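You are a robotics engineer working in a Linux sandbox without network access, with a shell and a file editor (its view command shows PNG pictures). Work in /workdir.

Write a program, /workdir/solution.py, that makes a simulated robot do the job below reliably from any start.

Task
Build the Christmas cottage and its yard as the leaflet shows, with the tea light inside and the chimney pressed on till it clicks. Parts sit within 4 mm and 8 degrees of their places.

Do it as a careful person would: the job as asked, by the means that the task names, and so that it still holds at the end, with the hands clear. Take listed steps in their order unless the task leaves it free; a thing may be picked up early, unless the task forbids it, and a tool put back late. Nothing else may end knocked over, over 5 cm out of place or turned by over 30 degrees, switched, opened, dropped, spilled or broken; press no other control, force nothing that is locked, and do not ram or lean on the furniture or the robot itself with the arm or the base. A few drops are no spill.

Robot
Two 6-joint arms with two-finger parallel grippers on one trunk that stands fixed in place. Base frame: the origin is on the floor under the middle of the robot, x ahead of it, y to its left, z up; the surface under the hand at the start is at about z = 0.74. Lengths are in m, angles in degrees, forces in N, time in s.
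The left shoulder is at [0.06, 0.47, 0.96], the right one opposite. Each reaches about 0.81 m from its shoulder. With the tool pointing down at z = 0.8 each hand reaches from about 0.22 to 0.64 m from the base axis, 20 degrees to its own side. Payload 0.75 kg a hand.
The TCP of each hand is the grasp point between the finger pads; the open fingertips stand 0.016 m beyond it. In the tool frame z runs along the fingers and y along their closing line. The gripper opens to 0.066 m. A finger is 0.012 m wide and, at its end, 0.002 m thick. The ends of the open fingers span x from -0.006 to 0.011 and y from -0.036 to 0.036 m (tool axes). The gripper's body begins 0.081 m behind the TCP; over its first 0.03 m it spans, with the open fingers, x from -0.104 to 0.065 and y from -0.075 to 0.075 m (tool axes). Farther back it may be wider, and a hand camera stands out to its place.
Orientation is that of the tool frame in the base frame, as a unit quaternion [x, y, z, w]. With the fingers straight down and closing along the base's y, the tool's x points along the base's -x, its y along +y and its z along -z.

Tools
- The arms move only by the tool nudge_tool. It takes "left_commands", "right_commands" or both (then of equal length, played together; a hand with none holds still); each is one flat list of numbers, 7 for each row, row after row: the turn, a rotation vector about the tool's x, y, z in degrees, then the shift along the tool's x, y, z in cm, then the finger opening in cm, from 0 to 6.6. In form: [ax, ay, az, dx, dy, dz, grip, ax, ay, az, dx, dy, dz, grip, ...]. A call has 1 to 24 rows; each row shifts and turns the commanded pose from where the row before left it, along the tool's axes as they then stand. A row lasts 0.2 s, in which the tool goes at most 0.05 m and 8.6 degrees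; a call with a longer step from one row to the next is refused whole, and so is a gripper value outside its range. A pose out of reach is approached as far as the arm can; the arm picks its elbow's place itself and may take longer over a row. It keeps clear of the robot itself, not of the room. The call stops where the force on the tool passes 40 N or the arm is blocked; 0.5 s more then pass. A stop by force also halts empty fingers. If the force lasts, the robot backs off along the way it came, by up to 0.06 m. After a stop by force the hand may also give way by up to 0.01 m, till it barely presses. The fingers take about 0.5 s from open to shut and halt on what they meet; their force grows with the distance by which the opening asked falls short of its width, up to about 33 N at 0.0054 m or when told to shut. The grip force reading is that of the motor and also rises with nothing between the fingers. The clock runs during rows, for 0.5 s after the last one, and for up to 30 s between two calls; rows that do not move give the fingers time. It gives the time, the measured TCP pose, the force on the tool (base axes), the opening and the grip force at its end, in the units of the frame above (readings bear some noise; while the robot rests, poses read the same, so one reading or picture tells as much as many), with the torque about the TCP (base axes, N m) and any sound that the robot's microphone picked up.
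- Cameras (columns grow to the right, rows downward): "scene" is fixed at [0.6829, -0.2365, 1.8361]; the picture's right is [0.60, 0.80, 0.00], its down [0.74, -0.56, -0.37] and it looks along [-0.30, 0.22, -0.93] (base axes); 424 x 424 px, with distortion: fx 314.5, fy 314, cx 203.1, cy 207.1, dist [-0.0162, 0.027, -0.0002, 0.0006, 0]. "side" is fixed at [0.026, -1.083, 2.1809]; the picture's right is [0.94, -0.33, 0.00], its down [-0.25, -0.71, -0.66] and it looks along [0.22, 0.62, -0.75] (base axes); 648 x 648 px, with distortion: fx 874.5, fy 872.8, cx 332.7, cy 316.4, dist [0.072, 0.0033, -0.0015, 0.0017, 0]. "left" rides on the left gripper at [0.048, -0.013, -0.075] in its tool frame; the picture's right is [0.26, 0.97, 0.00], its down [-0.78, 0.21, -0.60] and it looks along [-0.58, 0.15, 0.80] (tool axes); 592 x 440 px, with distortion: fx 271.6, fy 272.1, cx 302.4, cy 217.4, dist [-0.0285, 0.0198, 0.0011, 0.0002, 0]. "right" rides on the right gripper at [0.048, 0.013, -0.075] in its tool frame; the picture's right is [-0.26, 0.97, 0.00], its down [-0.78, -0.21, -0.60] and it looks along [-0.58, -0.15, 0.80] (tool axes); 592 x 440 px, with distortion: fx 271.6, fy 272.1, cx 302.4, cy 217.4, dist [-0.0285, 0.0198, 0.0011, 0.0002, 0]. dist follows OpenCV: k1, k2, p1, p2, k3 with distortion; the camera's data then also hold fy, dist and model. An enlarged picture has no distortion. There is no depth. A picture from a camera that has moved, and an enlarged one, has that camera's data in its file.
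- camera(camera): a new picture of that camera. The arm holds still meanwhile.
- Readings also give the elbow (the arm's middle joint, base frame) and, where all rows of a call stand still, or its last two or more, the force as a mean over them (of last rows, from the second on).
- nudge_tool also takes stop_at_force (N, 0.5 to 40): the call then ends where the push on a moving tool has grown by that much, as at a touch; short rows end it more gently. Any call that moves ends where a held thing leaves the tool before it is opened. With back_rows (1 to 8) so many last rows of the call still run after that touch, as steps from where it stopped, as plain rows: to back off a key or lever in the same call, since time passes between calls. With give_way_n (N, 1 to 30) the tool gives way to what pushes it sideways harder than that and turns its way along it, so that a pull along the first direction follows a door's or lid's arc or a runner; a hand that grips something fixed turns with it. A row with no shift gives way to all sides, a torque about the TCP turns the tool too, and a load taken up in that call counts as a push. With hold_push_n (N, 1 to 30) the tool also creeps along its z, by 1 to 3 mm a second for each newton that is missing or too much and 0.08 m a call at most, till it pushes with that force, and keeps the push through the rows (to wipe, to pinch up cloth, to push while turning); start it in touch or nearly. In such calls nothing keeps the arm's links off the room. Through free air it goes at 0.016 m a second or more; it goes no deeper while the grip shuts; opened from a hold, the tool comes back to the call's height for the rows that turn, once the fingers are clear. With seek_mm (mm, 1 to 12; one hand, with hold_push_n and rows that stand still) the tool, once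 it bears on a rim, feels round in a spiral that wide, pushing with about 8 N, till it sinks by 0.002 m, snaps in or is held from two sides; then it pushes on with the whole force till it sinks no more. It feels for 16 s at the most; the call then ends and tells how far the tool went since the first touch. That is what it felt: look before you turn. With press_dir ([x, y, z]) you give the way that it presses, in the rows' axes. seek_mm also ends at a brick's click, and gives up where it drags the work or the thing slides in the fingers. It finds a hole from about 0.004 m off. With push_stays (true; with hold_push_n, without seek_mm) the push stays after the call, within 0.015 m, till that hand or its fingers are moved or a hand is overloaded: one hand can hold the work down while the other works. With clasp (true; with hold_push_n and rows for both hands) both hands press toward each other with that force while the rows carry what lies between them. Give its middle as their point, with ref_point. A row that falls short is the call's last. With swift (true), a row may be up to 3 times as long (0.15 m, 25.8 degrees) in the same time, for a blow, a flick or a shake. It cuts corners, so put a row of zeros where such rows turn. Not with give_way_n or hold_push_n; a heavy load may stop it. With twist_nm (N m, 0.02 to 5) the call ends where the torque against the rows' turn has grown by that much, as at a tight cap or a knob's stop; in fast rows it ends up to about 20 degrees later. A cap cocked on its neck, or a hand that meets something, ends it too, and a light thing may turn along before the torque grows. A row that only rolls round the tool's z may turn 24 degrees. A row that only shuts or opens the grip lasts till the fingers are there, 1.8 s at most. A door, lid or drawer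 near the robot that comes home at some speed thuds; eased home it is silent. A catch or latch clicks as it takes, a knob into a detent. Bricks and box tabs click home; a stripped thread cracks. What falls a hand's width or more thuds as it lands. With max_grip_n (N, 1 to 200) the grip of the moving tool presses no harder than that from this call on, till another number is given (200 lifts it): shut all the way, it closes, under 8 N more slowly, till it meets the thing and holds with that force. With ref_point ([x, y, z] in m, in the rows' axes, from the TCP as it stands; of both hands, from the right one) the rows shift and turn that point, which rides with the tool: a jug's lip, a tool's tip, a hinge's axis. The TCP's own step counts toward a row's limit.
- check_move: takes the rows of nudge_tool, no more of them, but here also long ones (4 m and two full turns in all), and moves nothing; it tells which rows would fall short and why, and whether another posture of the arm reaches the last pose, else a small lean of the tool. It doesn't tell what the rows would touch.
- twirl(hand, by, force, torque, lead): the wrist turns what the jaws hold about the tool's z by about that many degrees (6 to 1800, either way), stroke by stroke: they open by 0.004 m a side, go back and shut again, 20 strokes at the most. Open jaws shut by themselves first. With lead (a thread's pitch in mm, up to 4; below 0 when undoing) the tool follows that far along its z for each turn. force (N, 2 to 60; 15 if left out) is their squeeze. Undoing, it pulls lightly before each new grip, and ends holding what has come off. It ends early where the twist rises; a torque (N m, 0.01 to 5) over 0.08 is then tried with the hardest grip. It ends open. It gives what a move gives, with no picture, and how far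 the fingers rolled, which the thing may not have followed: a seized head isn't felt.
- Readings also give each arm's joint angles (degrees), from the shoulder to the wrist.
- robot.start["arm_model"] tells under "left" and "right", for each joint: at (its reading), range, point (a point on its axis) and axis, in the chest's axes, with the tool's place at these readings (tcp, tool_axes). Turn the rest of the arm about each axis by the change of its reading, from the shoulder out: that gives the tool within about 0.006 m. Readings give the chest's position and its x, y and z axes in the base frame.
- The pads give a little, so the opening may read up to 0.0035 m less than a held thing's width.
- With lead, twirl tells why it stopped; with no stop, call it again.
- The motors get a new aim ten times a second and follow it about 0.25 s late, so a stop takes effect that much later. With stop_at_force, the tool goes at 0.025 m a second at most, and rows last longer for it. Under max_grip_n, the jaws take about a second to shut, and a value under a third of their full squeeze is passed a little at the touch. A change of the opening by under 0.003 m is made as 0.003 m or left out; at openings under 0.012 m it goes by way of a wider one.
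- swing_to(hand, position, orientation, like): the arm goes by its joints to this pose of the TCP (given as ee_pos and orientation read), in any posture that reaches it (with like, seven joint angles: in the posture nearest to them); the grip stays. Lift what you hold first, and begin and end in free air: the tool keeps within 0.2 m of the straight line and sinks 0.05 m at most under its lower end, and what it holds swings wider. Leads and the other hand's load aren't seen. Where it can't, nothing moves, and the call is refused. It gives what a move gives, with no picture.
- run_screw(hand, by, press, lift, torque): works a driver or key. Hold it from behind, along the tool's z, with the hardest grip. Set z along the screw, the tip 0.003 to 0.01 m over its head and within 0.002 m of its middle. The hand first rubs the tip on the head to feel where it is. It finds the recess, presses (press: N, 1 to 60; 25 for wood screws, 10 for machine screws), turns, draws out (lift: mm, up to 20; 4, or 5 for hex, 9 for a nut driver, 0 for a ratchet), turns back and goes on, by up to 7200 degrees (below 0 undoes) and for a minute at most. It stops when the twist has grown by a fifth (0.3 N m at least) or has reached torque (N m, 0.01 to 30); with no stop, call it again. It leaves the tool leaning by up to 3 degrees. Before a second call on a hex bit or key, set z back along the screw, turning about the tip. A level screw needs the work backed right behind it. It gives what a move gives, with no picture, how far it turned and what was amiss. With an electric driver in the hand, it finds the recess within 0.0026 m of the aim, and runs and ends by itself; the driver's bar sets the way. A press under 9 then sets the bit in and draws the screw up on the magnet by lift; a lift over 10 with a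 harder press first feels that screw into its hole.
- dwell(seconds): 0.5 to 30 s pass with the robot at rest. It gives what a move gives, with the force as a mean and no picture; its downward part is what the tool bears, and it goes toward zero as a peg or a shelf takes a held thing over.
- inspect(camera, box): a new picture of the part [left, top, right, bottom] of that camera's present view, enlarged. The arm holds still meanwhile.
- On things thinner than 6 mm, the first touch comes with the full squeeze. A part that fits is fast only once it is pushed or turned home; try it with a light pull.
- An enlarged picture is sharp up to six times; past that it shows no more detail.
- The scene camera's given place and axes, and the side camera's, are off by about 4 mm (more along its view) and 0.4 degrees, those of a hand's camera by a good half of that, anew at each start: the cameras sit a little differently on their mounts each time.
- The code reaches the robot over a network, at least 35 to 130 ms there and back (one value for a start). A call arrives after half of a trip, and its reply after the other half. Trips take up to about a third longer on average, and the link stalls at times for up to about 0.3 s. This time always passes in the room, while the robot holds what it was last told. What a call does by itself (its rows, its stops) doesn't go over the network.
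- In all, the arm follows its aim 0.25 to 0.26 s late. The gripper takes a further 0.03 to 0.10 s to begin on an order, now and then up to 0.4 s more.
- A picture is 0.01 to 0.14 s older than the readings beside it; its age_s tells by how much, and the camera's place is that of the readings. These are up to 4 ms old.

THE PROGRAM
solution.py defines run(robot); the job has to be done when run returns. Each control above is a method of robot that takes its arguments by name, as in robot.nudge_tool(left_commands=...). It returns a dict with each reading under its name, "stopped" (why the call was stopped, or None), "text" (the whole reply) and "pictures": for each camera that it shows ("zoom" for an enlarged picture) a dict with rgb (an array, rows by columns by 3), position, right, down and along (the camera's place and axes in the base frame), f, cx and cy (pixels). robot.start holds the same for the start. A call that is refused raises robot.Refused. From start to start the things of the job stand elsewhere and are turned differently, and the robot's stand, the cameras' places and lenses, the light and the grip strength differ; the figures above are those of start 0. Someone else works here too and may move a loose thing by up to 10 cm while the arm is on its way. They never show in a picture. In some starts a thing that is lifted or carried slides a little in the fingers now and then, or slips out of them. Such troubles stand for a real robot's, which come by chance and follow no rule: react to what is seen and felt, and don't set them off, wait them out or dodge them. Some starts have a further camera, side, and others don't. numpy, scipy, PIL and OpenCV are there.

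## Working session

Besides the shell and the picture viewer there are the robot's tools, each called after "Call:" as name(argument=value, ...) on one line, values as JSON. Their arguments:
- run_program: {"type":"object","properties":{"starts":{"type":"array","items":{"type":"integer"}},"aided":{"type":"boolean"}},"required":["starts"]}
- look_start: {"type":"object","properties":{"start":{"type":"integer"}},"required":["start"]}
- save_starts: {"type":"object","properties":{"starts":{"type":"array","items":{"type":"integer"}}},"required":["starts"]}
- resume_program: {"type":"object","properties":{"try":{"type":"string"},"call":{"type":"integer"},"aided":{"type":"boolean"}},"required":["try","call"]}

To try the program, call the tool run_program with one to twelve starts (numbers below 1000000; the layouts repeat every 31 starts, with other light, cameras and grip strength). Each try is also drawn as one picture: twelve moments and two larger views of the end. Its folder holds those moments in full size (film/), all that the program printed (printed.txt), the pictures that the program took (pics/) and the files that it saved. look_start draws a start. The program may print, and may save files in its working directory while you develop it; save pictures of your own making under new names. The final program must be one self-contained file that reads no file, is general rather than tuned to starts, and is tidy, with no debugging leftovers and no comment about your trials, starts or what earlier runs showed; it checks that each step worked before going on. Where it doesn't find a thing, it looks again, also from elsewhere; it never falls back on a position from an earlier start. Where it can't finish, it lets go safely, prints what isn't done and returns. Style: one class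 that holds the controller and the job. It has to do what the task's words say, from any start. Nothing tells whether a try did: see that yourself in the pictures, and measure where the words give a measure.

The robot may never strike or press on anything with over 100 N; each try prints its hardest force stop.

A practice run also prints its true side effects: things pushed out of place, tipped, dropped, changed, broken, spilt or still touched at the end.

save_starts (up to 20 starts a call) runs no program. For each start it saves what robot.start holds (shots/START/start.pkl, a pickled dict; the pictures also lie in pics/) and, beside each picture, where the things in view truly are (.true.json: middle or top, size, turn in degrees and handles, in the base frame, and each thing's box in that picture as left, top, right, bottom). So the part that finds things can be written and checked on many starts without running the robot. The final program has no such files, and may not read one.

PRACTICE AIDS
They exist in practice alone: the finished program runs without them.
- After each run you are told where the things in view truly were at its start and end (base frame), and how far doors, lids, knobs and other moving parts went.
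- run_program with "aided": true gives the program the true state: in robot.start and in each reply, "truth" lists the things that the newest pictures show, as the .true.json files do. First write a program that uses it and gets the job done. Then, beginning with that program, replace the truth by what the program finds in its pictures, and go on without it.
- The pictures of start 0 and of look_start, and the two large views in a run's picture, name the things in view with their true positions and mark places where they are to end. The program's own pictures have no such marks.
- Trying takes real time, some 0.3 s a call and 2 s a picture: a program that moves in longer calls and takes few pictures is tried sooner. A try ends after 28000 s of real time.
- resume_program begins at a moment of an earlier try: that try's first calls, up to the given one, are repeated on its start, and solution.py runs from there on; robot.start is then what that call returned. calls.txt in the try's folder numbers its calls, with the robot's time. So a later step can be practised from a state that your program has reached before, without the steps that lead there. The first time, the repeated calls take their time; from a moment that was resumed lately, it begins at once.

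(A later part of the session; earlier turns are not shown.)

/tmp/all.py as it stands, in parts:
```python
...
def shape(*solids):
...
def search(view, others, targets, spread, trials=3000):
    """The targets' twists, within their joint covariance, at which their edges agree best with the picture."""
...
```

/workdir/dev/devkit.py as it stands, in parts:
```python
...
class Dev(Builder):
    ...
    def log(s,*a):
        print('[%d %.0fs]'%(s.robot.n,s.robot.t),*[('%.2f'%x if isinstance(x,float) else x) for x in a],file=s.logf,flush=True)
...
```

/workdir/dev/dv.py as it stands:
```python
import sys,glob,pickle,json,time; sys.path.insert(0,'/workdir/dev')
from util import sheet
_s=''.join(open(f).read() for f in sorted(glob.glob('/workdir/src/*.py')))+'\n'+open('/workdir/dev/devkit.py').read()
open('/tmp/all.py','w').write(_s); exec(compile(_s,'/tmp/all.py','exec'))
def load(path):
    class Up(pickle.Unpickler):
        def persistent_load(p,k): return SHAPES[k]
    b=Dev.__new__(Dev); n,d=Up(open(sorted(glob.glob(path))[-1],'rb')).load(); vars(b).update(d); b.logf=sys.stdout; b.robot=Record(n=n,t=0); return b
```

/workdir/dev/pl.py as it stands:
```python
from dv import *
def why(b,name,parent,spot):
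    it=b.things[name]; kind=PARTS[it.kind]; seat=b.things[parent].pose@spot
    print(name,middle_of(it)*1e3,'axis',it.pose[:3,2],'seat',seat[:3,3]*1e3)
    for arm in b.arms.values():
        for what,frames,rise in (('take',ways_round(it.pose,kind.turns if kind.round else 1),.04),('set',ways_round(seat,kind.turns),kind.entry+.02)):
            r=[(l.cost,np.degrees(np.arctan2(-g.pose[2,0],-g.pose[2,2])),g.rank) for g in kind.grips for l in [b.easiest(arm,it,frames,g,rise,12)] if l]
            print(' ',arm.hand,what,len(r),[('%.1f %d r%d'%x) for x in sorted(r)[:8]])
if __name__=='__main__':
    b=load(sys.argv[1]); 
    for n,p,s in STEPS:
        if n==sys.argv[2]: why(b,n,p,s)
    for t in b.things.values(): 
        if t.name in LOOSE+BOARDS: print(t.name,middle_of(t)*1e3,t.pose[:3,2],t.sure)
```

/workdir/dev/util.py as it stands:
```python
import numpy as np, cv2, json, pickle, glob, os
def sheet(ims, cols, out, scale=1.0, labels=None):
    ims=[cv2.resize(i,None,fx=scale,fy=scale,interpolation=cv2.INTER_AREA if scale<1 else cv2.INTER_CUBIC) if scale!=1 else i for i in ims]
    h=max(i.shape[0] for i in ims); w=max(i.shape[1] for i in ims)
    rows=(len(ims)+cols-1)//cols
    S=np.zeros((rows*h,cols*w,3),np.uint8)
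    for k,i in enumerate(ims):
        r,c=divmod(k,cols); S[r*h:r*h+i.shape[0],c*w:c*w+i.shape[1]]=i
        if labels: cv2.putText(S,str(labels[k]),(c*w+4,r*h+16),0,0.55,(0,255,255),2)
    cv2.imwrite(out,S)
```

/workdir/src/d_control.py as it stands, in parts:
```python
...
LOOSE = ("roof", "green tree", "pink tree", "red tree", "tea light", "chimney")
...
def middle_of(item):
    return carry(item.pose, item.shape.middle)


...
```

```bash
cd /workdir && ls runs/023_start1/see | grep pin | head -12; python - <<'E'
import sys; sys.path.insert(0,'dev')
from util import *
fs=sorted(glob.glob('runs/023_start1/see/pin*.jpg'))
sheet([cv2.imread(f) for f in fs[3:6]],1,'v/t.png',scale=0.8,labels=[f[-7:-4] for f in fs[3:6]])
E
```

```text
pin019.jpg
pin022.jpg
pin025.jpg
pin028.jpg
pin034.jpg
pin040.jpg
pin046.jpg
pin052.jpg
pin058.jpg
pin065.jpg
pin069.jpg
pin075.jpg
```

```bash
cd /workdir/dev && export OMP_NUM_THREADS=1 OPENBLAS_NUM_THREADS=1 && python - <<'E'
from dv import *
for s in (1,4,5,8,9):
    b=load(f'../runs/023_start{s}/cp_survey*'); print(s,[(f.shape.solids[0].low*1e3).round().tolist()[:2]+(f.shape.solids[0].high*1e3).round().tolist()[:2] for f in b.fixed if f is not None][::3],[(n[:3],(middle_of(b.things[n])*1e3).round()[:2].tolist()) for n in LOOSE])
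E
cd ..; ls runs/023_start1/pics | head -24 | tr '\n' ' '; python - <<'E'
import sys; sys.path.insert(0,'dev')
from util import *
fs=sorted(glob.glob('runs/023_start1/pics/*.png'))+sorted(glob.glob('runs/023_start1/pics/*.jpg'))
fs=[f for f in fs if '000_' not in f]
sheet([cv2.imread(f) for f in fs[5:10]]+[cv2.imread(fs[13])],3,'v/t.png',scale=0.9)
E
```

```text
1 [[220.0, -525.0, 1200.0, 670.0], [840.0, 25.0, 1200.0, 900.0]] [('roo', [493.0, 320.0]), ('gre', [675.0, -327.0]), ('pin', [644.0, -245.0]), ('red', [506.0, -384.0]), ('tea', [643.0, 58.0]), ('chi', [790.0, 44.0])]
4 [[275.0, -575.0, 1200.0, 615.0], [725.0, 0.0, 1200.0, 900.0]] [('roo', [564.0, 279.0]), ('gre', [620.0, -263.0]), ('pin', [564.0, -292.0]), ('red', [590.0, -548.0]), ('tea', [306.0, -299.0]), ('chi', [513.0, -210.0])]
5 [[270.0, -585.0, 1200.0, 610.0], [665.0, -35.0, 1200.0, 900.0]] [('roo', [551.0, 269.0]), ('gre', [590.0, -121.0]), ('pin', [566.0, -297.0]), ('red', [623.0, -311.0]), ('tea', [274.0, 626.0]), ('chi', [429.0, -270.0])]
8 [[215.0, -480.0, 1200.0, 710.0], [595.0, 70.0, 1200.0, 900.0]] [('roo', [476.0, 361.0]), ('gre', [519.0, -99.0]), ('pin', [528.0, -182.0]), ('red', [556.0, -410.0]), ('tea', [238.0, -319.0]), ('chi', [402.0, -71.0])]
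9 [[270.0, -575.0, 1200.0, 620.0], [655.0, 0.0, 1200.0, 900.0]] [('roo', [537.0, 295.0]), ('gre', [610.0, -513.0]), ('pin', [576.0, -275.0]), ('red', [575.0, -361.0]), ('tea', [523.0, -127.0]), ('chi', [529.0, -341.0])]
000_left.json 000_left.png 000_right.json 000_right.png 000_scene.json 000_scene.png 000_side.json 000_side.png 001_left.json 001_left.png 002_right.json 002_right.png 003_scene.json 003_scene.png 004_zoom.json 004_zoom.png 005_zoom.json 005_zoom.png 008_scene.json 008_scene.png 009_zoom.json 009_zoom.png 010_zoom.json 010_zoom.png 
```

View /workdir/v/t.png

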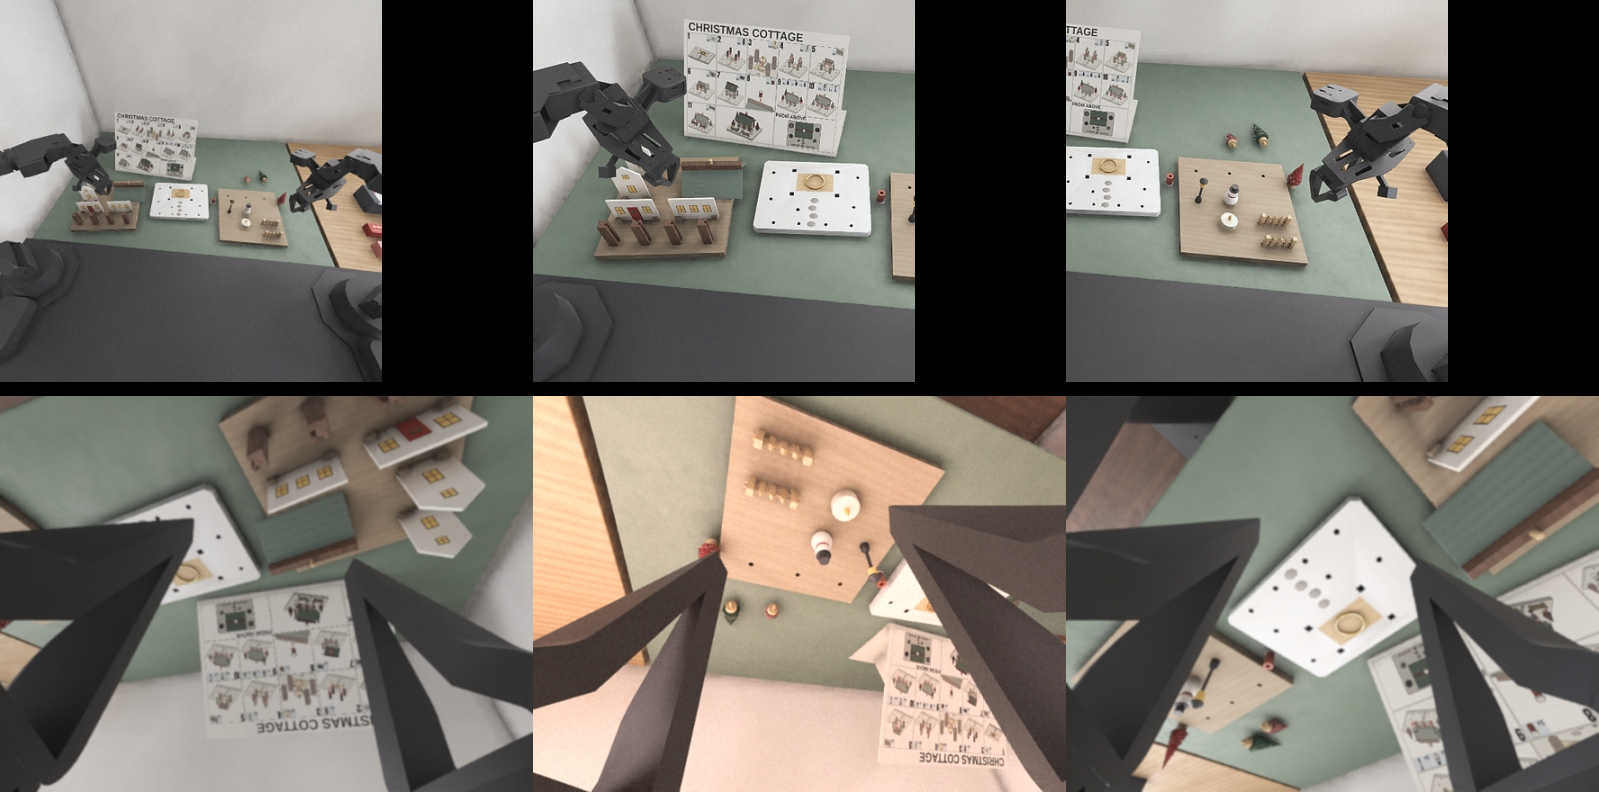

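```bash
cd /workdir && f() { grep -v "reply None \['head pan, tilt: 5.7, 47.7'\]" runs/023_start$1/log.txt | awk -v a=$2 -v b=$3 '{n=substr($1,2)+0} n>=a && n<=b' | cut -c1-${4:-170}; }; echo "--- 1 roof"; f 1 919 960 | head -22; echo "--- 1 pink"; f 1 1398 1500 | grep -v "see#\|hover" | head -30; grep -n "stopped\|74" runs/023_start1/calls.txt | grep -i "stop" | head -3 | cut -c1-300
```

```text
--- 1 roof
[919 1606s]   see#295 l sur 2.2 base:500/657(0.3) rack:63/64(0.7) door:164/203(0.2) 
[919 1606s] RESULT door wall [-0.25 -0.7   0.07  0.12 -0.16  0.18]
[919 1606s] ===== roof 1534s real
[921 1616s]   reply None ['head pan, tilt: [5.7, 47.7]']
[922 1616s]   see#296 l sur 0.6 base:39/39(0.8) rack:45/45(0.6) 
[925 1623s]   reply None ['head pan, tilt: [5.7, 47.7]']
[926 1623s]   see#297 l sur 0.2 rack:127/134(0.4) 
[929 1623s] PIN#298 roof True [490.54 323.04 792.94] tilt 0 0.70/26.28/0.67 0.40/13.85/0.40 0.17/5.81/0.11 0.16/5.13/0.13 0.13/4.69/0.15
[929 1623s] PLAN roof 0.1s start left 10/r0 0.03 end left 10/r0 0.03 
[930 1628s]   reply None ['head pan, tilt: [5.7, 47.7]']
[932 1628s]   see#299 l sur 0.7 rack:192/195(0.8) roof:385/509(0.4) 
[933 1631s]   reply None ['head pan, tilt: [5.7, 47.7]']
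[934 1632s]   reply None ['head pan, tilt: [5.7, 47.7]']
[935 1633s]   reply None ['head pan, tilt: [5.7, 47.7]']
[936 1634s]   reply None ['head pan, tilt: [5.7, 47.7]']
[936 1634s] closed roof 13.00 14.00 [ 0.35  0.   -0.33  0.    0.03  0.  ]
[937 1636s]   reply None ['head pan, tilt: [5.7, 47.7]']
[938 1638s]   reply None ['head pan, tilt: [5.7, 47.7]']
[938 1638s] PLAN roof 0.0s start left 10/r0 0.00 end left 10/r0 0.02 
[939 1640s] TROUBLE the roof slipped out of the fingers
[940 1642s]   reply None ['head pan, tilt: [5.7, 47.7]']
[942 1648s]   reply None ['head pan, tilt: [5.7, 47.7]']
--- 1 pink
[1398 2426s] RESULT green tree [-0.06 -0.64 -0.75 -1.14  0.27 -0.08]
[1398 2426s] ===== pink tree 2237s real
[1398 2426s] PLAN pink tree 2.1s start right 119/r1 0.21 end left 20/r0 0.18 meet 20/r0 0.0
[1400 2438s]   reply None ['head pan, tilt: [5.7, 47.7]']
[1403 2440s]   reply None ['head pan, tilt: [5.7, 47.7]']
[1404 2440s]   reply None ['head pan, tilt: [5.7, 47.7]']
[1405 2442s]   reply None ['head pan, tilt: [5.7, 47.7]']
[1406 2443s]   reply None ['head pan, tilt: [5.7, 47.7]']
[1407 2444s]   reply None ['head pan, tilt: [5.7, 47.7]']
[1407 2444s] closed pink tree 20.60 22.00 [ 0.8  -0.    0.46  0.    0.14 -0.  ]
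[1408 2445s]   reply None ['head pan, tilt: [5.7, 47.7]']
[1409 2447s]   reply None ['head pan, tilt: [5.7, 47.7]']
[1409 2447s] PLAN pink tree 2.1s start right 120/r1 0.00 end left 20/r0 0.11 meet 20/r0 0.0
[1411 2456s]   reply None ['head pan, tilt: [5.7, 47.7]']
[1413 2466s]   reply None ['head pan, tilt: [5.7, 47.7]']
[1418 2468s]   reply None ['head pan, tilt: [5.7, 47.7]']
[1420 2470s]   reply None ['head pan, tilt: [5.7, 47.7]']
[1421 2471s]   reply None ['head pan, tilt: [5.7, 47.7]']
[1422 2473s]   reply None ['head pan, tilt: [5.7, 47.7]']
[1422 2473s] closed pink tree 24.10 25.00 [-0.22  0.    0.15  0.    0.11 -0.  ]
[1423 2474s]   reply None ['head pan, tilt: [5.7, 47.7]']
[1424 2476s]   reply None ['head pan, tilt: [5.7, 47.7]']
[1428 2476s] PLAN pink tree 0.1s start left 17/r0 0.00 end left 17/r0 0.08 
[1430 2486s]   reply None ['head pan, tilt: [5.7, 47.7]']
[1431 2491s]   reply None ['head pan, tilt: [5.7, 47.7]']
[1434 2493s]   reply None ['head pan, tilt: [5.7, 47.7]']
[1439 2496s]   reply None ['head pan, tilt: [5.7, 47.7]']
[1440 2497s]   reply None ['head pan, tilt: [5.7, 47.7]']
[1441 2498s]   reply None ['head pan, tilt: [5.7, 47.7]']
[1441 2498s] touch [ 0.69 -0.43 11.15 -0.09 -0.21  0.01]
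```

```bash
cd /workdir && cat > dev/lr <<'E'
#!/bin/bash
# usage: lr RUN START FROM TO [WIDTH]: log lines of these calls
grep -v "reply None \['head" /workdir/runs/$(printf %03d $((10#$1)))_start$2/log.txt | awk -v a=$3 -v b=$4 '{n=substr($1,2)+0} n>=a && n<=b' | cut -c1-${5:-170}
E
chmod +x dev/lr; echo "--- 9 post2"; dev/lr 23 9 111 215 | head -40; echo "--- 5 chimney"; dev/lr 23 5 554 625 | grep -v see# | head -20;  echo "--- 4 chimney"; dev/lr 23 4 416 470 | grep -v see# | head -20
```

```text
--- 9 post2
[111 188s]   see#43 l sur 3.8 base:478/571(0.6) boar:41/44(0.8) post1:161/178(1.6) !snowman:0.22
[111 188s] RESULT post 1 [ 0.5   0.31 -0.22  0.19 -0.19 -0.5 ]
[111 188s] ===== post 2 245s real
[111 188s] PLAN post 2 0.1s start left 10/r0 0.01 end left 10/r0 0.02 
[115 196s]   see#44 l sur 2.2 rack:161/165(1.5) !post 2:0.46
[115 196s]   see#45 l sur 1.3 rack:161/168(0.1) ~post2:102/199(1.2) 
[115 196s]   see#46 l sur 0.8 rack:161/170(0.1) !post 2:0.20
[115 196s] TROUBLE the post 2 is not where it was expected
[117 201s]   see#47 l sur 1.5 rack:89/99(1.1) 
[120 206s]   see#48 l sur 0.9 base:25/25(0.9) rack:115/119(0.8) 
[123 206s] PIN#49 post 2 False [340.84 333.79 784.46] tilt 1 0.39/0.91/0.37 0.40/0.91/0.37 0.32/0.86/0.46 0.34/0.84/0.42 0.40/0.81/0.42
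[131 218s]   see#50 s sur 1.4 base:601/630(0.6) boar:169/169(0.3) ~snow:14/29(0.3) rack:134/135(0.6) 
[131 218s]   see#51 l sur 0.6 base:93/93(0.7) rack:110/112(0.7) 
[131 218s]   see#52 r sur 1.4 base:47/47(3.3) boar:121/122(2.8) !snowman:0.36
[133 226s]   see#53 l sur 1.2 rack:89/97(0.7) 
[137 233s]   see#54 l sur 0.7 base:52/52(0.7) rack:86/90(0.7) 
[140 233s] PIN#55 post 2 False [337.11 335.55 785.39] tilt 0 0.26/0.75/0.38 0.25/0.71/0.39 0.27/0.71/0.44 0.24/0.71/0.44 0.20/0.60/0.31
[147 243s]   see#56 s sur 0.8 base:569/596(0.3) boar:130/130(0.1) rack:107/108(0.3) 
[147 243s]   see#57 l sur 1.1 base:223/243(0.7) boar:42/43(0.7) rack:58/58(0.6) !snowman:0.46
[147 243s]   see#58 r sur 0.6 base:152/168(0.7) boar:106/107(0.6) rack:14/23(0.8) !snowman:0.31
[154 251s]   see#59 s sur 0.7 base:603/628(0.2) boar:142/142(0.1) rack:129/135(0.2) 
[154 251s]   see#60 l sur 0.7 base:135/146(0.9) rack:51/53(0.6) 
[154 251s]   see#61 r sur 0.8 base:47/67(0.4) boar:102/102(0.4) !snowman:0.33
[156 259s]   see#62 l sur 1.0 rack:36/39(0.0) 
[159 264s]   see#63 l sur 1.1 rack:51/53(0.6) 
[162 264s] PIN#64 post 2 False [509.99 403.28 771.62] tilt 96
[170 277s]   see#65 s sur 0.8 base:600/626(0.1) boar:210/210(0.1) rack:165/172(0.2) 
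[170 277s]   see#66 l sur 0.8 rack:116/127(1.1) post3:16/32(0.9) 
[170 277s]   see#67 r sur 1.1 boar:112/112(1.5) 
[177 288s]   see#68 s sur 0.7 base:603/626(0.1) boar:210/210(0.1) snow:15/29(0.1) rack:157/163(0.2) 
[177 288s]   see#69 l sur 0.7 rack:42/46(0.5) 
[177 288s]   see#70 r sur 0.9 boar:61/62(1.1) !snowman:0.32
[179 296s]   see#71 l sur 1.0 base:125/127(0.4) boar:30/39(0.5) rack:115/118(0.4) 
[182 302s]   see#72 l sur 0.9 rack:70/73(0.6) !post 3:0.42
[185 302s] PIN#73 post 2 False [403.27 435.45 773.27] tilt 96 0.10/0.17/0.29 0.26/0.01/0.00
[192 312s]   see#74 s sur 0.6 base:604/628(0.1) boar:171/171(0.0) snow:15/29(0.1) rack:132/134(0.1) chim:15/28(0.0) 
[192 312s]   see#75 l sur 0.4 base:93/93(0.3) rack:111/119(0.4) 
[192 312s]   see#76 r sur 0.9 base:47/47(2.2) boar:121/122(1.8) ~snow:13/31(1.8) gree:7/13(1.8) 
[194 320s]   see#77 l sur 0.7 rack:43/46(0.5) 
[198 329s]   see#78 l sur 0.8 base:14/14(0.3) rack:92/106(0.3) 
--- 5 chimney
[554 860s] RESULT roof [ 0.88  0.33 -0.17 -0.01  0.49 -0.26]
[554 860s] ===== chimney 936s real
[554 860s] PLAN chimney 0.3s start right 45/r0 1.18 end right 45/r0 0.29 
[563 882s] closed chimney 19.30 21.00 [ 0.65 -0.   -0.35  0.   -0.11  0.  ]
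[565 885s] PLAN chimney 0.0s start right 44/r0 0.00 end right 44/r0 0.29 
[580 918s] hover [-0.98  0.9  14.73 -0.07  0.08  0.24]
[581 921s] touch [-0.36 -0.99 10.5  -0.18 -0.03  0.12]
[582 923s] press [-4.22 -1.61  1.59  0.31  1.97 -0.87]
[583 924s] lower -2.00 [-0.77  2.54  1.35  0.35 -0.15  0.47]
[585 924s] lowered [-0.17  1.16  1.27  0.52 -0.89  0.28]
[586 927s]   reply None ['heard: snap']
[586 927s] press 8 [409.44  41.58 918.76] [4.5, -0.7, 18.0]
[587 928s] press 14 [401.83  41.03 910.72] [5.5, 4.4, 20.2]
[588 930s] TROUBLE the chimney slipped out of the fingers
[603 962s] PIN#153 chimney False [382.38  36.07 755.18] tilt 11
--- 4 chimney
[416 653s] RESULT roof [ 0.77  0.4  -0.02 -0.22  0.01  0.14]
[416 653s] ===== chimney 737s real
[416 653s] PLAN chimney 4.7s start right 90/r2 0.87 end left 20/r0 0.06 meet 20/r0 1.4
[424 672s] closed chimney 15.90 17.00 [ 0.07 -0.   -0.68  0.    0.05 -0.  ]
[426 675s] PLAN chimney 4.6s start right 90/r2 0.00 end left 20/r0 0.06 meet 20/r0 1.6
[441 706s] closed chimney 19.60 21.00 [ 0.84  0.   -0.45 -0.    0.19 -0.  ]
[447 709s] PLAN chimney 0.0s start left 19/r0 0.00 end left 19/r0 0.06 
[460 736s] hover [-0.22  0.6  13.92  0.15 -0.08  0.08]
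[461 738s] touch [ 0.69 -0.95 12.04 -0.35 -0.37 -0.02]
[462 740s] press [-5.84 -2.28  2.81 -0.42  1.44  0.3 ]
[463 741s] lower -2.00 [ 0.85 -0.8   1.45 -0.06 -0.29  0.3 ]
[465 741s] lowered [ 0.18 -0.33  1.61 -0.14 -0.43  0.15]
[466 743s] press 8 [407.9   78.99 922.69] [4.0, -0.9, 16.6]
[467 744s]   reply None ['heard: snap']
[467 744s] press 14 [404.4   78.63 920.64] [5.1, -0.9, 21.4]
[468 746s] press 20 [401.71  78.28 918.98] [2.9, 4.3, 21.8]
[469 747s] press 26 [395.31  77.46 904.04] [5.1, -1.1, 21.6]
[470 748s] press 32 [393.52  77.13 901.46] [7.9, -2.5, 27.0]
```

```bash
cd /workdir && sed -i "s/grep -v \"reply None \\\\\['head\"/grep -v \"reply None .'head[^']*'.\$\"/" dev/lr && cat dev/lr | tail -1; dev/lr 23 9 199 275 | grep -v "see#" | cut -c1-150; python - <<'E'
import sys; sys.path.insert(0,'dev')
from util import *
d='runs/023_start9/see/'
sheet([cv2.imread(d+f) for f in ('044.jpg','pin049.jpg')],1,'v/t.png')
E
```

```text
grep -v "reply None .'head[^']*'.$" /workdir/runs/$(printf %03d $((10#$1)))_start$2/log.txt | awk -v a=$3 -v b=$4 '{n=substr($1,2)+0} n>=a && n<=b' | cut -c1-${5:-170}
[201 329s] PIN#79 post 2 False [370.35 410.67 800.35] tilt 0 0.32/0.52/0.28 0.34/0.52/0.25 0.26/0.48/0.42 0.49/0.42/0.20 0.28/0.41/0.54
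[209 342s] TROUBLE the post 2 can't be found
[225 368s] PIN#88 post 2 False [337.26 335.79 785.34] tilt 0 0.27/0.78/0.37 0.27/0.78/0.33 0.26/0.75/0.42 0.25/0.73/0.32 0.25/0.66/0.48
[248 405s] PIN#97 post 2 True [340.   334.71 785.42] tilt 0 0.42/1.27/0.51 0.40/1.21/0.61 0.37/1.11/0.57 0.36/1.09/0.62 0.35/1.04/0.52
[248 405s] PLAN post 2 0.1s start left 10/r0 0.01 end left 10/r0 0.02 
[255 416s] closed post 2 17.20 18.00 [-0.07 -0.   -0.3  -0.    0.04 -0.  ]
[257 418s] PLAN post 2 0.0s start left 10/r0 0.00 end left 10/r0 0.02 
[270 441s] hover [-0.81 -0.78 19.11 -0.24 -0.22 -0.23]
[271 442s] touch [-0.07 -1.98 14.84 -0.35 -0.34 -0.11]
[272 443s] press [ 0.32  0.22 10.59  0.33 -0.43 -0.3 ]
[273 445s] lower -2.00 [-0.06 -0.23  0.17  0.23 -0.32 -0.07]
[275 445s] lowered [-0.49 -0.19  0.2   0.19 -0.17  0.1 ]
```

View /workdir/v/t.png

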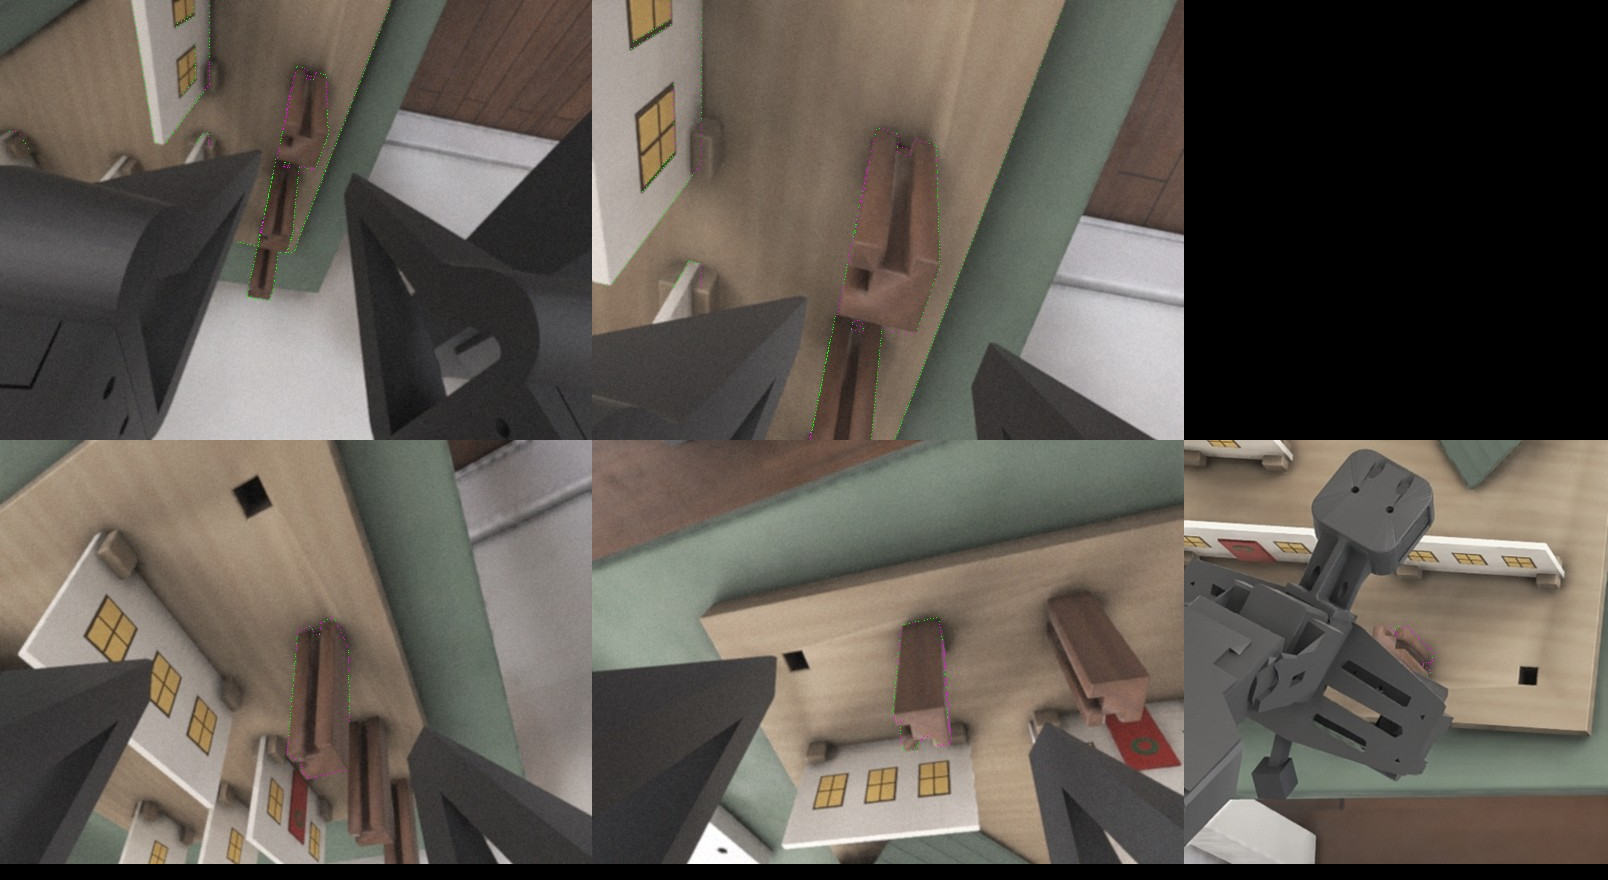

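```bash
cd /workdir && dev/lr 23 9 275 600 | grep  "RESULT\|=====\|!post\|~post\|~gab\|!gab" | cut -c1-140 | head -32; echo; dev/lr 23 1 1442 1500 | grep -v "see#\|hover" | cut -c1-260 | head -22
```

```text
[281 448s] RESULT post 2 [-0.1   0.1  -0.11 -0.29  0.13 -0.19]
[281 448s] ===== post 3 497s real
[318 511s] RESULT post 3 [ 0.2   0.14 -0.05  0.22 -0.05  0.59]
[318 511s] ===== post 4 560s real
[351 556s] RESULT post 4 [-0.14 -0.3   0.17 -0.13 -0.04 -0.22]
[351 556s] ===== tea light 612s real
[417 688s]   see#141 r sur 3.6 base:561/636(0.8) tea :154/179(0.9) !post 4:0.44
[430 699s] RESULT tea light [-0.28 -0.05  0.49  0.03 -0.55  0.1 ]
[430 699s] ===== gable 1 762s real
[469 757s]   see#154 l sur 2.3 base:432/534(0.7) boar:24/26(0.6) gabl1:129/132(0.7) !post 2:0.47
[469 757s] RESULT gable 1 [ 0.31 -0.7   0.22  0.03 -0.23 -0.06]
[469 757s] ===== gable 2 827s real
[510 811s] RESULT gable 2 [-0.38 -0.5   0.22 -0.16  0.03 -0.08]
[510 811s] ===== window wall 886s real
[548 871s] RESULT window wall [ 0.16  0.13  0.23  0.36 -0.04 -0.22]
[548 871s] ===== door wall 962s real
[568 903s]   see#177 l sur 1.9 base:393/426(0.4) boar:101/101(0.4) rack:20/20(0.3) door:70/92(0.1) !post 3:0.45
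[574 911s]   see#178 r sur 0.8 base:113/138(0.3) rack:10/14(0.2) post3:27/51(0.3) !post 2:0.26 !gable 1:0.25 !door wall:0.22
[574 911s]   see#179 r sur 0.6 base:114/138(0.0) rack:10/14(0.1) post3:27/51(0.1) !post 2:0.26 !gable 1:0.26 !door wall:0.47
[574 911s]   see#180 r sur 1.4 base:111/128(0.0) post3:27/51(0.1) door:64/65(15.3) !post 2:0.26 !gable 1:0.29
[577 914s]   see#182 r sur 0.7 base:94/119(0.2) rack:10/14(0.1) post3:27/51(0.2) !post 2:0.44 !gable 1:0.33 !door wall:0.23
[577 914s]   see#183 r sur 0.6 base:94/119(0.0) rack:10/14(0.0) post3:27/51(0.1) !post 2:0.37 !gable 1:0.33 !door wall:0.35
[577 914s]   see#184 r sur 1.6 base:101/117(0.0) post3:28/51(0.1) door:68/68(17.6) !post 2:0.35 !gable 1:0.40
[580 917s]   see#186 r sur 0.6 base:86/105(0.1) rack:10/16(0.0) ~post3:24/51(0.1) !post 2:0.32 !gable 1:0.25 !door wall:0.17
[580 917s]   see#187 r sur 0.5 base:86/105(0.0) rack:10/16(0.0) ~post3:24/51(0.1) !post 2:0.29 !gable 1:0.25 !door wall:0.24
[580 917s]   see#188 r sur 0.5 base:86/105(0.0) rack:10/16(0.0) ~post3:24/51(0.1) !post 2:0.33 !gable 1:0.26 !door wall:0.39
[591 930s]   see#192 r sur 0.6 base:118/138(0.1) rack:10/14(0.0) post3:27/51(0.3) !post 2:0.33 !gable 1:0.25 !door wall:0.23
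[591 930s]   see#193 r sur 0.5 base:118/138(0.0) rack:10/14(0.0) ~post3:26/51(0.0) !post 2:0.33 !gable 1:0.25 !door wall:0.33
[591 930s]   see#194 r sur 1.6 base:116/129(0.0) ~post3:26/51(0.0) door:58/58(16.9) !post 2:0.33 !gable 1:0.30
[594 933s]   see#196 r sur 1.0 base:116/135(0.5) rack:12/14(0.1) post2:9/17(0.7) !gable 1:0.19 !door wall:0.22
[594 933s]   see#197 r sur 0.7 base:117/136(0.0) rack:12/14(0.1) !gable 1:0.19 !door wall:0.42
[594 933s]   see#198 r sur 1.6 base:116/129(0.0) door:56/56(14.7) !gable 1:0.20

[1442 2500s] press [-0.52  3.24  5.98  0.71 -0.   -0.53]
[1443 2501s] lower -2.00 [ 1.68 -1.56  2.12 -0.28 -0.49  0.04]
[1445 2501s] lowered [ 1.62 -1.6   2.02 -0.02 -0.34  0.03]
[1446 2503s] lower -4.00 [ 1.59 -1.88  1.96 -0.26 -0.28 -0.12]
[1448 2503s] lowered [ 1.53 -1.75  2.07  0.02 -0.22 -0.24]
[1449 2504s] lower -6.00 [ 1.62 -2.02  1.94 -0.17 -0.16 -0.28]
[1451 2504s] lowered [ 1.38 -1.8   2.18  0.04 -0.27 -0.2 ]
[1458 2513s] touch [-0.43 -0.21 10.8  -0.05  0.11 -0.07]
[1459 2514s] press [-0.71  1.74  7.15  0.45  0.14 -0.43]
[1460 2516s] lower -2.00 [ 0.8  -0.83  2.68 -0.15 -0.05  0.2 ]
[1462 2516s] lowered [ 0.99 -1.48  2.64 -0.09 -0.14  0.2 ]
[1463 2517s] lower -4.00 [ 1.06 -1.74  2.52 -0.42 -0.05  0.11]
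[1465 2517s] lowered [ 1.07 -1.64  2.62 -0.08 -0.13  0.11]
[1466 2520s] lower -6.00 [ 1.04 -1.9   2.64 -0.49 -0.09  0.1 ]
[1468 2520s] lowered [ 1.01 -1.48  2.78 -0.14 -0.07  0.03]
[1475 2528s] touch [ 0.3  -0.61 10.87  0.01  0.07 -0.11]
[1476 2529s] press [-0.28  3.56  7.13  0.91 -0.12 -0.53]
[1477 2530s] lower -2.00 [ 0.64 -0.92  3.31 -0.23 -0.14 -0.17]
[1479 2530s] lowered [ 0.67 -1.27  3.1  -0.08 -0.15 -0.15]
[1480 2532s] lower -4.00 [ 0.66 -1.08  3.02 -0.24 -0.05 -0.06]
[1482 2532s] lowered [ 0.69 -1.31  2.9  -0.   -0.04 -0.13]
[1483 2534s] lower -6.00 [ 0.75 -1.08  2.76 -0.08  0.01 -0.07]
```

```bash
cd /workdir && dev/lr 23 1 1484 1500 | grep -v "see#\|hover" | cut -c1-260 | head -12; sed -n 1490,1497p runs/023_start1/calls.txt | cut -c1-200; python - <<'E'
import sys; sys.path.insert(0,'dev')
from util import *
d='runs/023_start9/see/'
sheet([cv2.imread(d+f) for f in ('164.jpg','180.jpg')],1,'v/t.png')
E
```

```text
[1485 2534s] lowered [ 0.68 -1.33  2.9   0.05  0.03 -0.07]
[1492 2543s] touch [ 0.9  -0.04 11.12 -0.11 -0.25  0.25]
[1493 2544s] press [-0.82  3.63  7.24  0.54 -0.05 -0.06]
[1494 2545s] lower -2.00 [ 0.93  0.19  7.75 -0.24 -0.42  0.13]
[1496 2545s] lowered [ 0.69 -1.71  2.23  1.1   0.35  0.11]
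[1497 2548s] lower -4.00 [ 0.81 -2.38  2.03 -0.31 -0.12  0.2 ]
[1499 2548s] lowered [ 0.48 -1.93  1.57  0.96  0.22  0.17]
[1500 2550s] lower -6.00 [ 1.25 -3.26  1.52 -0.94 -0.51  0.18]
1490 2540.4 s nudge_tool
1491 2541.4 s nudge_tool
1492 2542.7 s nudge_tool
1493 2543.9 s nudge_tool
1494 2545.1 s nudge_tool
1495 2545.2 s camera
1496 2546.1 s camera
1497 2547.7 s nudge_tool
```

View /workdir/v/t.png

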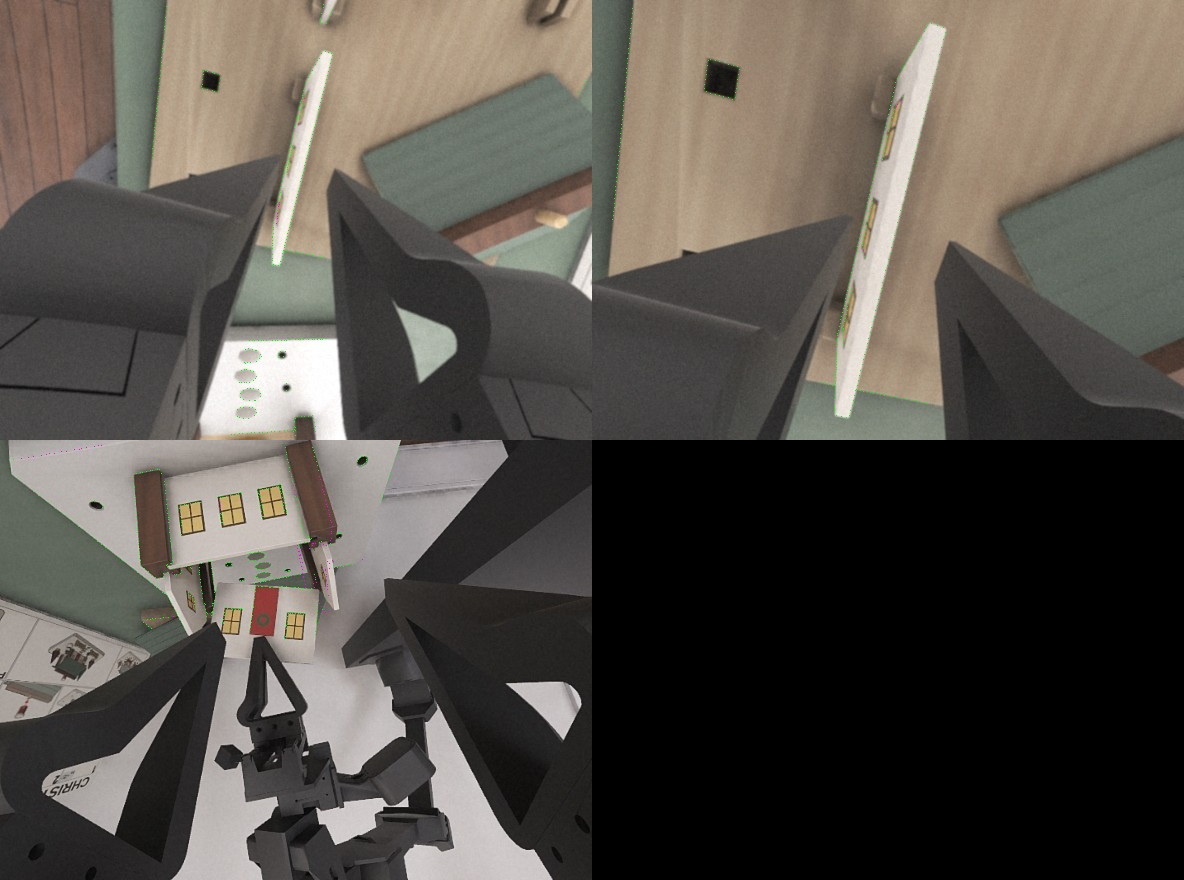

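```bash
cd /workdir && dev/lr 23 9 540 573 | cut -c1-150; dev/lr 23 1 1500 1512 | grep -v "see#\|hover" | cut -c1-260 | head -8
```

```text
[540 866s] lower -2.00 [ 0.5  -0.44  0.75  0.01 -0.29 -0.09]
[541 866s]   see#169 r sur 1.2 base:69/116(0.2) wind:34/40(1.5) 
[542 866s]   see#170 l sur 1.4 base:163/194(0.7) boar:38/38(0.7) wind:22/26(0.5) 
[542 866s] lowered [ 0.5  -0.02 -0.11  0.24 -0.41 -0.22]
[546 871s]   see#171 r sur 2.7 base:177/295(0.9) rack:80/86(0.3) wind:261/262(0.9) 
[548 871s]   see#172 l sur 3.0 base:399/476(1.0) boar:60/60(0.7) wind:118/133(0.8) 
[548 871s] RESULT window wall [ 0.16  0.13  0.23  0.36 -0.04 -0.22]
[548 871s] ===== door wall 962s real
[548 871s] PLAN door wall 0.2s start left 0/r0 0.00 end left 0/r0 0.06 
[552 883s]   see#173 l sur 1.3 base:77/88(0.4) rack:220/220(0.3) door:281/332(0.4) 
[556 888s] closed door wall 3.00 4.00 [-0.36 -0.   -0.39 -0.    0.17  0.  ]
[558 891s] PLAN door wall 0.0s start left 0/r0 0.00 end left 0/r0 0.04 
[562 901s]   see#174 r sur 1.0 base:118/132(0.5) rack:41/42(0.8) door:80/81(0.6) 
[563 901s]   see#175 l sur 1.2 base:160/173(0.7) boar:55/55(0.9) rack:24/24(0.8) door:34/40(0.4) 
[566 903s]   see#176 r sur 2.1 base:199/216(0.3) rack:115/117(0.6) door:319/327(1.2) 
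[568 903s]   see#177 l sur 1.9 base:393/426(0.4) boar:101/101(0.4) rack:20/20(0.3) door:70/92(0.1) !post 3:0.45
[570 907s] hover [-0.61 -0.1  72.47  0.14  0.02  0.12]
[571 908s] touch [ 1.21  0.92 67.53  0.04 -0.21  0.1 ]
[572 909s] press [ 1.41  1.53 66.21  0.04 -0.11 -0.24]
[573 911s] lower 50.21 [ 6.4   0.52 56.94 -0.63 -0.81  0.06]
[1500 2550s] lower -6.00 [ 1.25 -3.26  1.52 -0.94 -0.51  0.18]
[1502 2550s] lowered [ 0.82 -2.56  1.51  0.01 -0.35  0.18]
[1503 2552s] TROUBLE the pink tree slipped out of the fingers
[1504 2555s]   reply None ['head pan, tilt: [5.7, 47.7]', 'stops so far: 1, the hardest at 74 N']
[1507 2565s]   reply None ['head pan, tilt: [5.7, 47.7]', 'stops so far: 1, the hardest at 74 N']
[1509 2571s]   reply None ['head pan, tilt: [5.7, 47.7]', 'stops so far: 1, the hardest at 74 N']
```

```bash
cd /workdir && dev/lr 23 1 1496 1520 | grep "see#" | cut -c1-110; sed -n 1500,1506p runs/023_start1/calls.txt | tr '\n' ';'; python - <<'E'
import sys,re; sys.path.insert(0,'dev')
from util import *
d='runs/023_start1/see/'
L=[l for l in open('runs/023_start1/log.txt') if 'see#' in l and int(l[1:].split()[0]) in (1436,1444,1501,1502)]
ks=['%03d.jpg'%int(re.search(r'see#(\d+)',l).group(1)) for l in L]; print(ks)
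ims=[cv2.imread(d+k) for k in ks]; sheet([i[:,-592:] for i in ims],2,'v/t.png')
E
```

```text
[1496 2545s]   see#500 l sur 0.5 base:102/105(0.1) pink:50/65(0.5) 
[1498 2548s]   see#501 r sur 0.8 base:145/146(0.1) rack:52/59(0.0) pink:28/36(0.8) !post 2:0.43
[1499 2548s]   see#502 l sur 0.8 base:104/106(0.4) pink:51/65(0.5) 
[1501 2550s]   see#503 r sur 0.8 base:145/146(0.1) rack:51/58(0.0) pink:25/38(0.8) !post 2:0.48
[1502 2550s]   see#504 l sur 0.8 base:106/106(0.4) pink:50/66(0.5) 
[1510 2571s]   see#505 l sur 4.0 base:123/125(6.1) !rack:0.25 !post 1:0.38
[1514 2580s]   see#506 l sur 3.9 base:188/190(4.5) boar:25/36(4.5) gabl2:10/19(4.2) ~roof:55/105(4.5) !post 1:
1500 2549.7 s nudge_tool;1501 2549.8 s camera;1502 2550.2 s camera;1503 2552.4 s nudge_tool;1504 2554.6 s nudge_tool;1505 2555.5 s swing_to;1506 2562.6 s nudge_tool;['471.jpg', '473.jpg', '503.jpg', '504.jpg']
```

View /workdir/v/t.png

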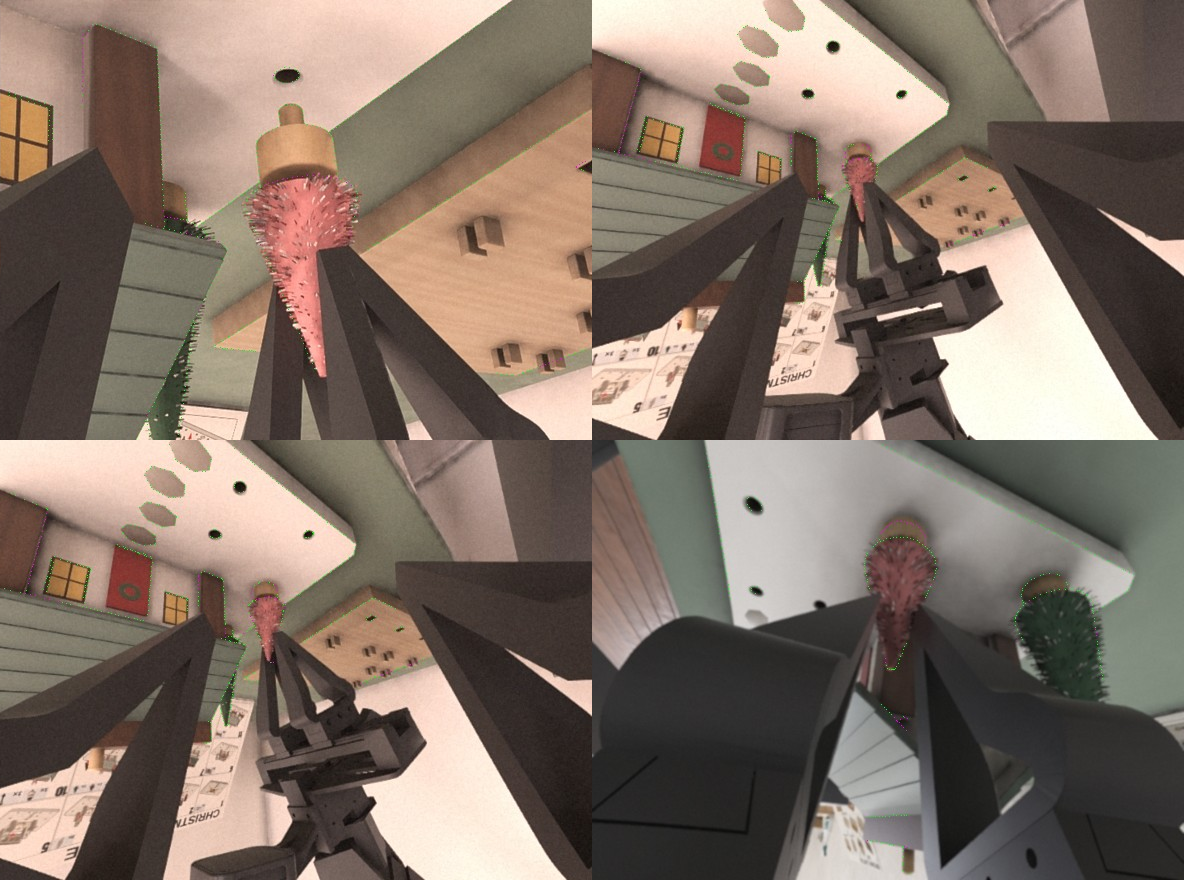

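```bash
cd /workdir/dev && export OMP_NUM_THREADS=1 OPENBLAS_NUM_THREADS=1 && sed -i '/^    for t in b.things.values(): $/,$d' pl.py && for a in "4 tealight tea_light" "4 redtree red_tree" "8 chimney chimney" "8 pinktree pink_tree"; do set -- $a; python pl.py "../runs/023_start$1/cp_fail$2*" "${3/_/ }"; done; ./lr 23 5 751 790 | grep -v see# | head -8;  ./lr 23 5 60 130 | grep -v "see#\|PIN" | head -12
```

```text
tea light [ 304.41 -301.82  766.39] axis [-0.62 -0.04  0.78] seat [408.95  78.14 760.02]
  left take 0 []
  left set 4 ['0.4 0 r0', '0.5 -10 r0', '1.2 -20 r0', '1.2 10 r0']
  right take 18 ['0.0 45 r0', '0.0 -45 r0', '0.2 -45 r1', '0.2 59 r0', '0.3 45 r1', '0.5 -29 r0', '0.7 75 r0', '0.7 59 r1']
  right set 0 []
red tree [ 587.5  -551.27  753.74] axis [-0.76 -0.58 -0.28] seat [513.86  82.28 760.09]
  left take 0 []
  left set 0 []
  right take 23 ['0.0 105 r1', '0.0 -105 r1', '0.1 90 r1', '0.1 -90 r1', '0.1 -105 r2', '0.1 119 r1', '0.2 105 r2', '0.2 -90 r2']
  right set 0 []
chimney [402.61 -69.12 766.62] axis [0.26 0.97 0.  ] seat [390.93  48.82 882.45]
  left take 0 []
  left set 44 ['0.0 0 r0', '0.0 -10 r0', '0.0 10 r0', '0.0 0 r2', '0.0 -10 r2', '0.0 10 r2', '0.0 0 r1', '0.1 -20 r0']
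  right take 0 []
  right set 32 ['0.1 -29 r0', '0.1 29 r0', '0.2 -29 r2', '0.2 29 r2', '0.2 -29 r1', '0.2 29 r1', '0.2 -20 r2', '0.3 -20 r1']
pink tree [ 529.3  -182.92  786.01] axis [-0.02  0.03  1.  ] seat [465.68 135.91 760.02]
  left take 0 []
  left set 10 ['0.1 20 r0', '0.1 29 r0', '0.2 -29 r0', '0.2 10 r0', '0.3 -45 r0', '0.3 45 r0', '0.5 59 r0', '0.6 -20 r0']
  right take 10 ['0.0 0 r0', '0.0 -10 r0', '0.0 10 r0', '0.0 -20 r0', '0.0 20 r0', '0.1 29 r0', '0.1 -29 r0', '0.3 45 r0']
  right set 0 []
[751 1190s] TROUBLE the chimney can't be found
[751 1190s] GAVE UP chimney the chimney can't be found
[751 1190s] ===== green tree 1261s real
[759 1203s] PIN#219 green tree True [ 529.49 -121.55  754.61] tilt 101 0.73/4.07/0.60 0.63/3.30/0.40 0.26/1.26/0.24 0.27/1.18/0.32 0.27/0.97/0.31
[759 1203s] PLAN green tree 3.9s start right -90/r1 0.49 end left 10/r0 0.02 meet 10/r0 1.2
[768 1223s] closed green tree 33.60 30.00 [-0.32 -0.    0.17  0.   -0.21  0.  ]
[770 1226s] PLAN green tree 2.8s none
[770 1226s] TROUBLE no grip takes the green tree to its place
[80 143s] drag [0.52 0.02 0.76] [-0.15  0.02  0.  ]
[87 160s] ring 46.40
[88 163s]   reply stopped in row 9 (left hand): the held thing left the tool; the commanded pose is now the measured one ['stopped in row 9 (left hand): the held thing le
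[91 166s] drag [0.49 0.03 0.76] [-0.12  0.01  0.  ]
[97 174s] ring 46.40
[98 177s]   reply stopped in row 9 (left hand): the held thing left the tool; the commanded pose is now the measured one ['stopped in row 9 (left hand): the held thing le
[101 181s] drag [0.47 0.03 0.76] [-0.09  0.01  0.  ]
[107 190s] ring 46.40
[111 196s] drag [0.38 0.04 0.76] [-0.  0.  0.]
[111 196s] ===== post 1 251s real
[111 196s] PLAN post 1 0.1s start left 10/r0 0.01 end left 10/r0 0.02 
[120 210s] closed post 1 17.30 18.00 [-0.7  -0.    0.46 -0.   -0.11 -0.  ]
```

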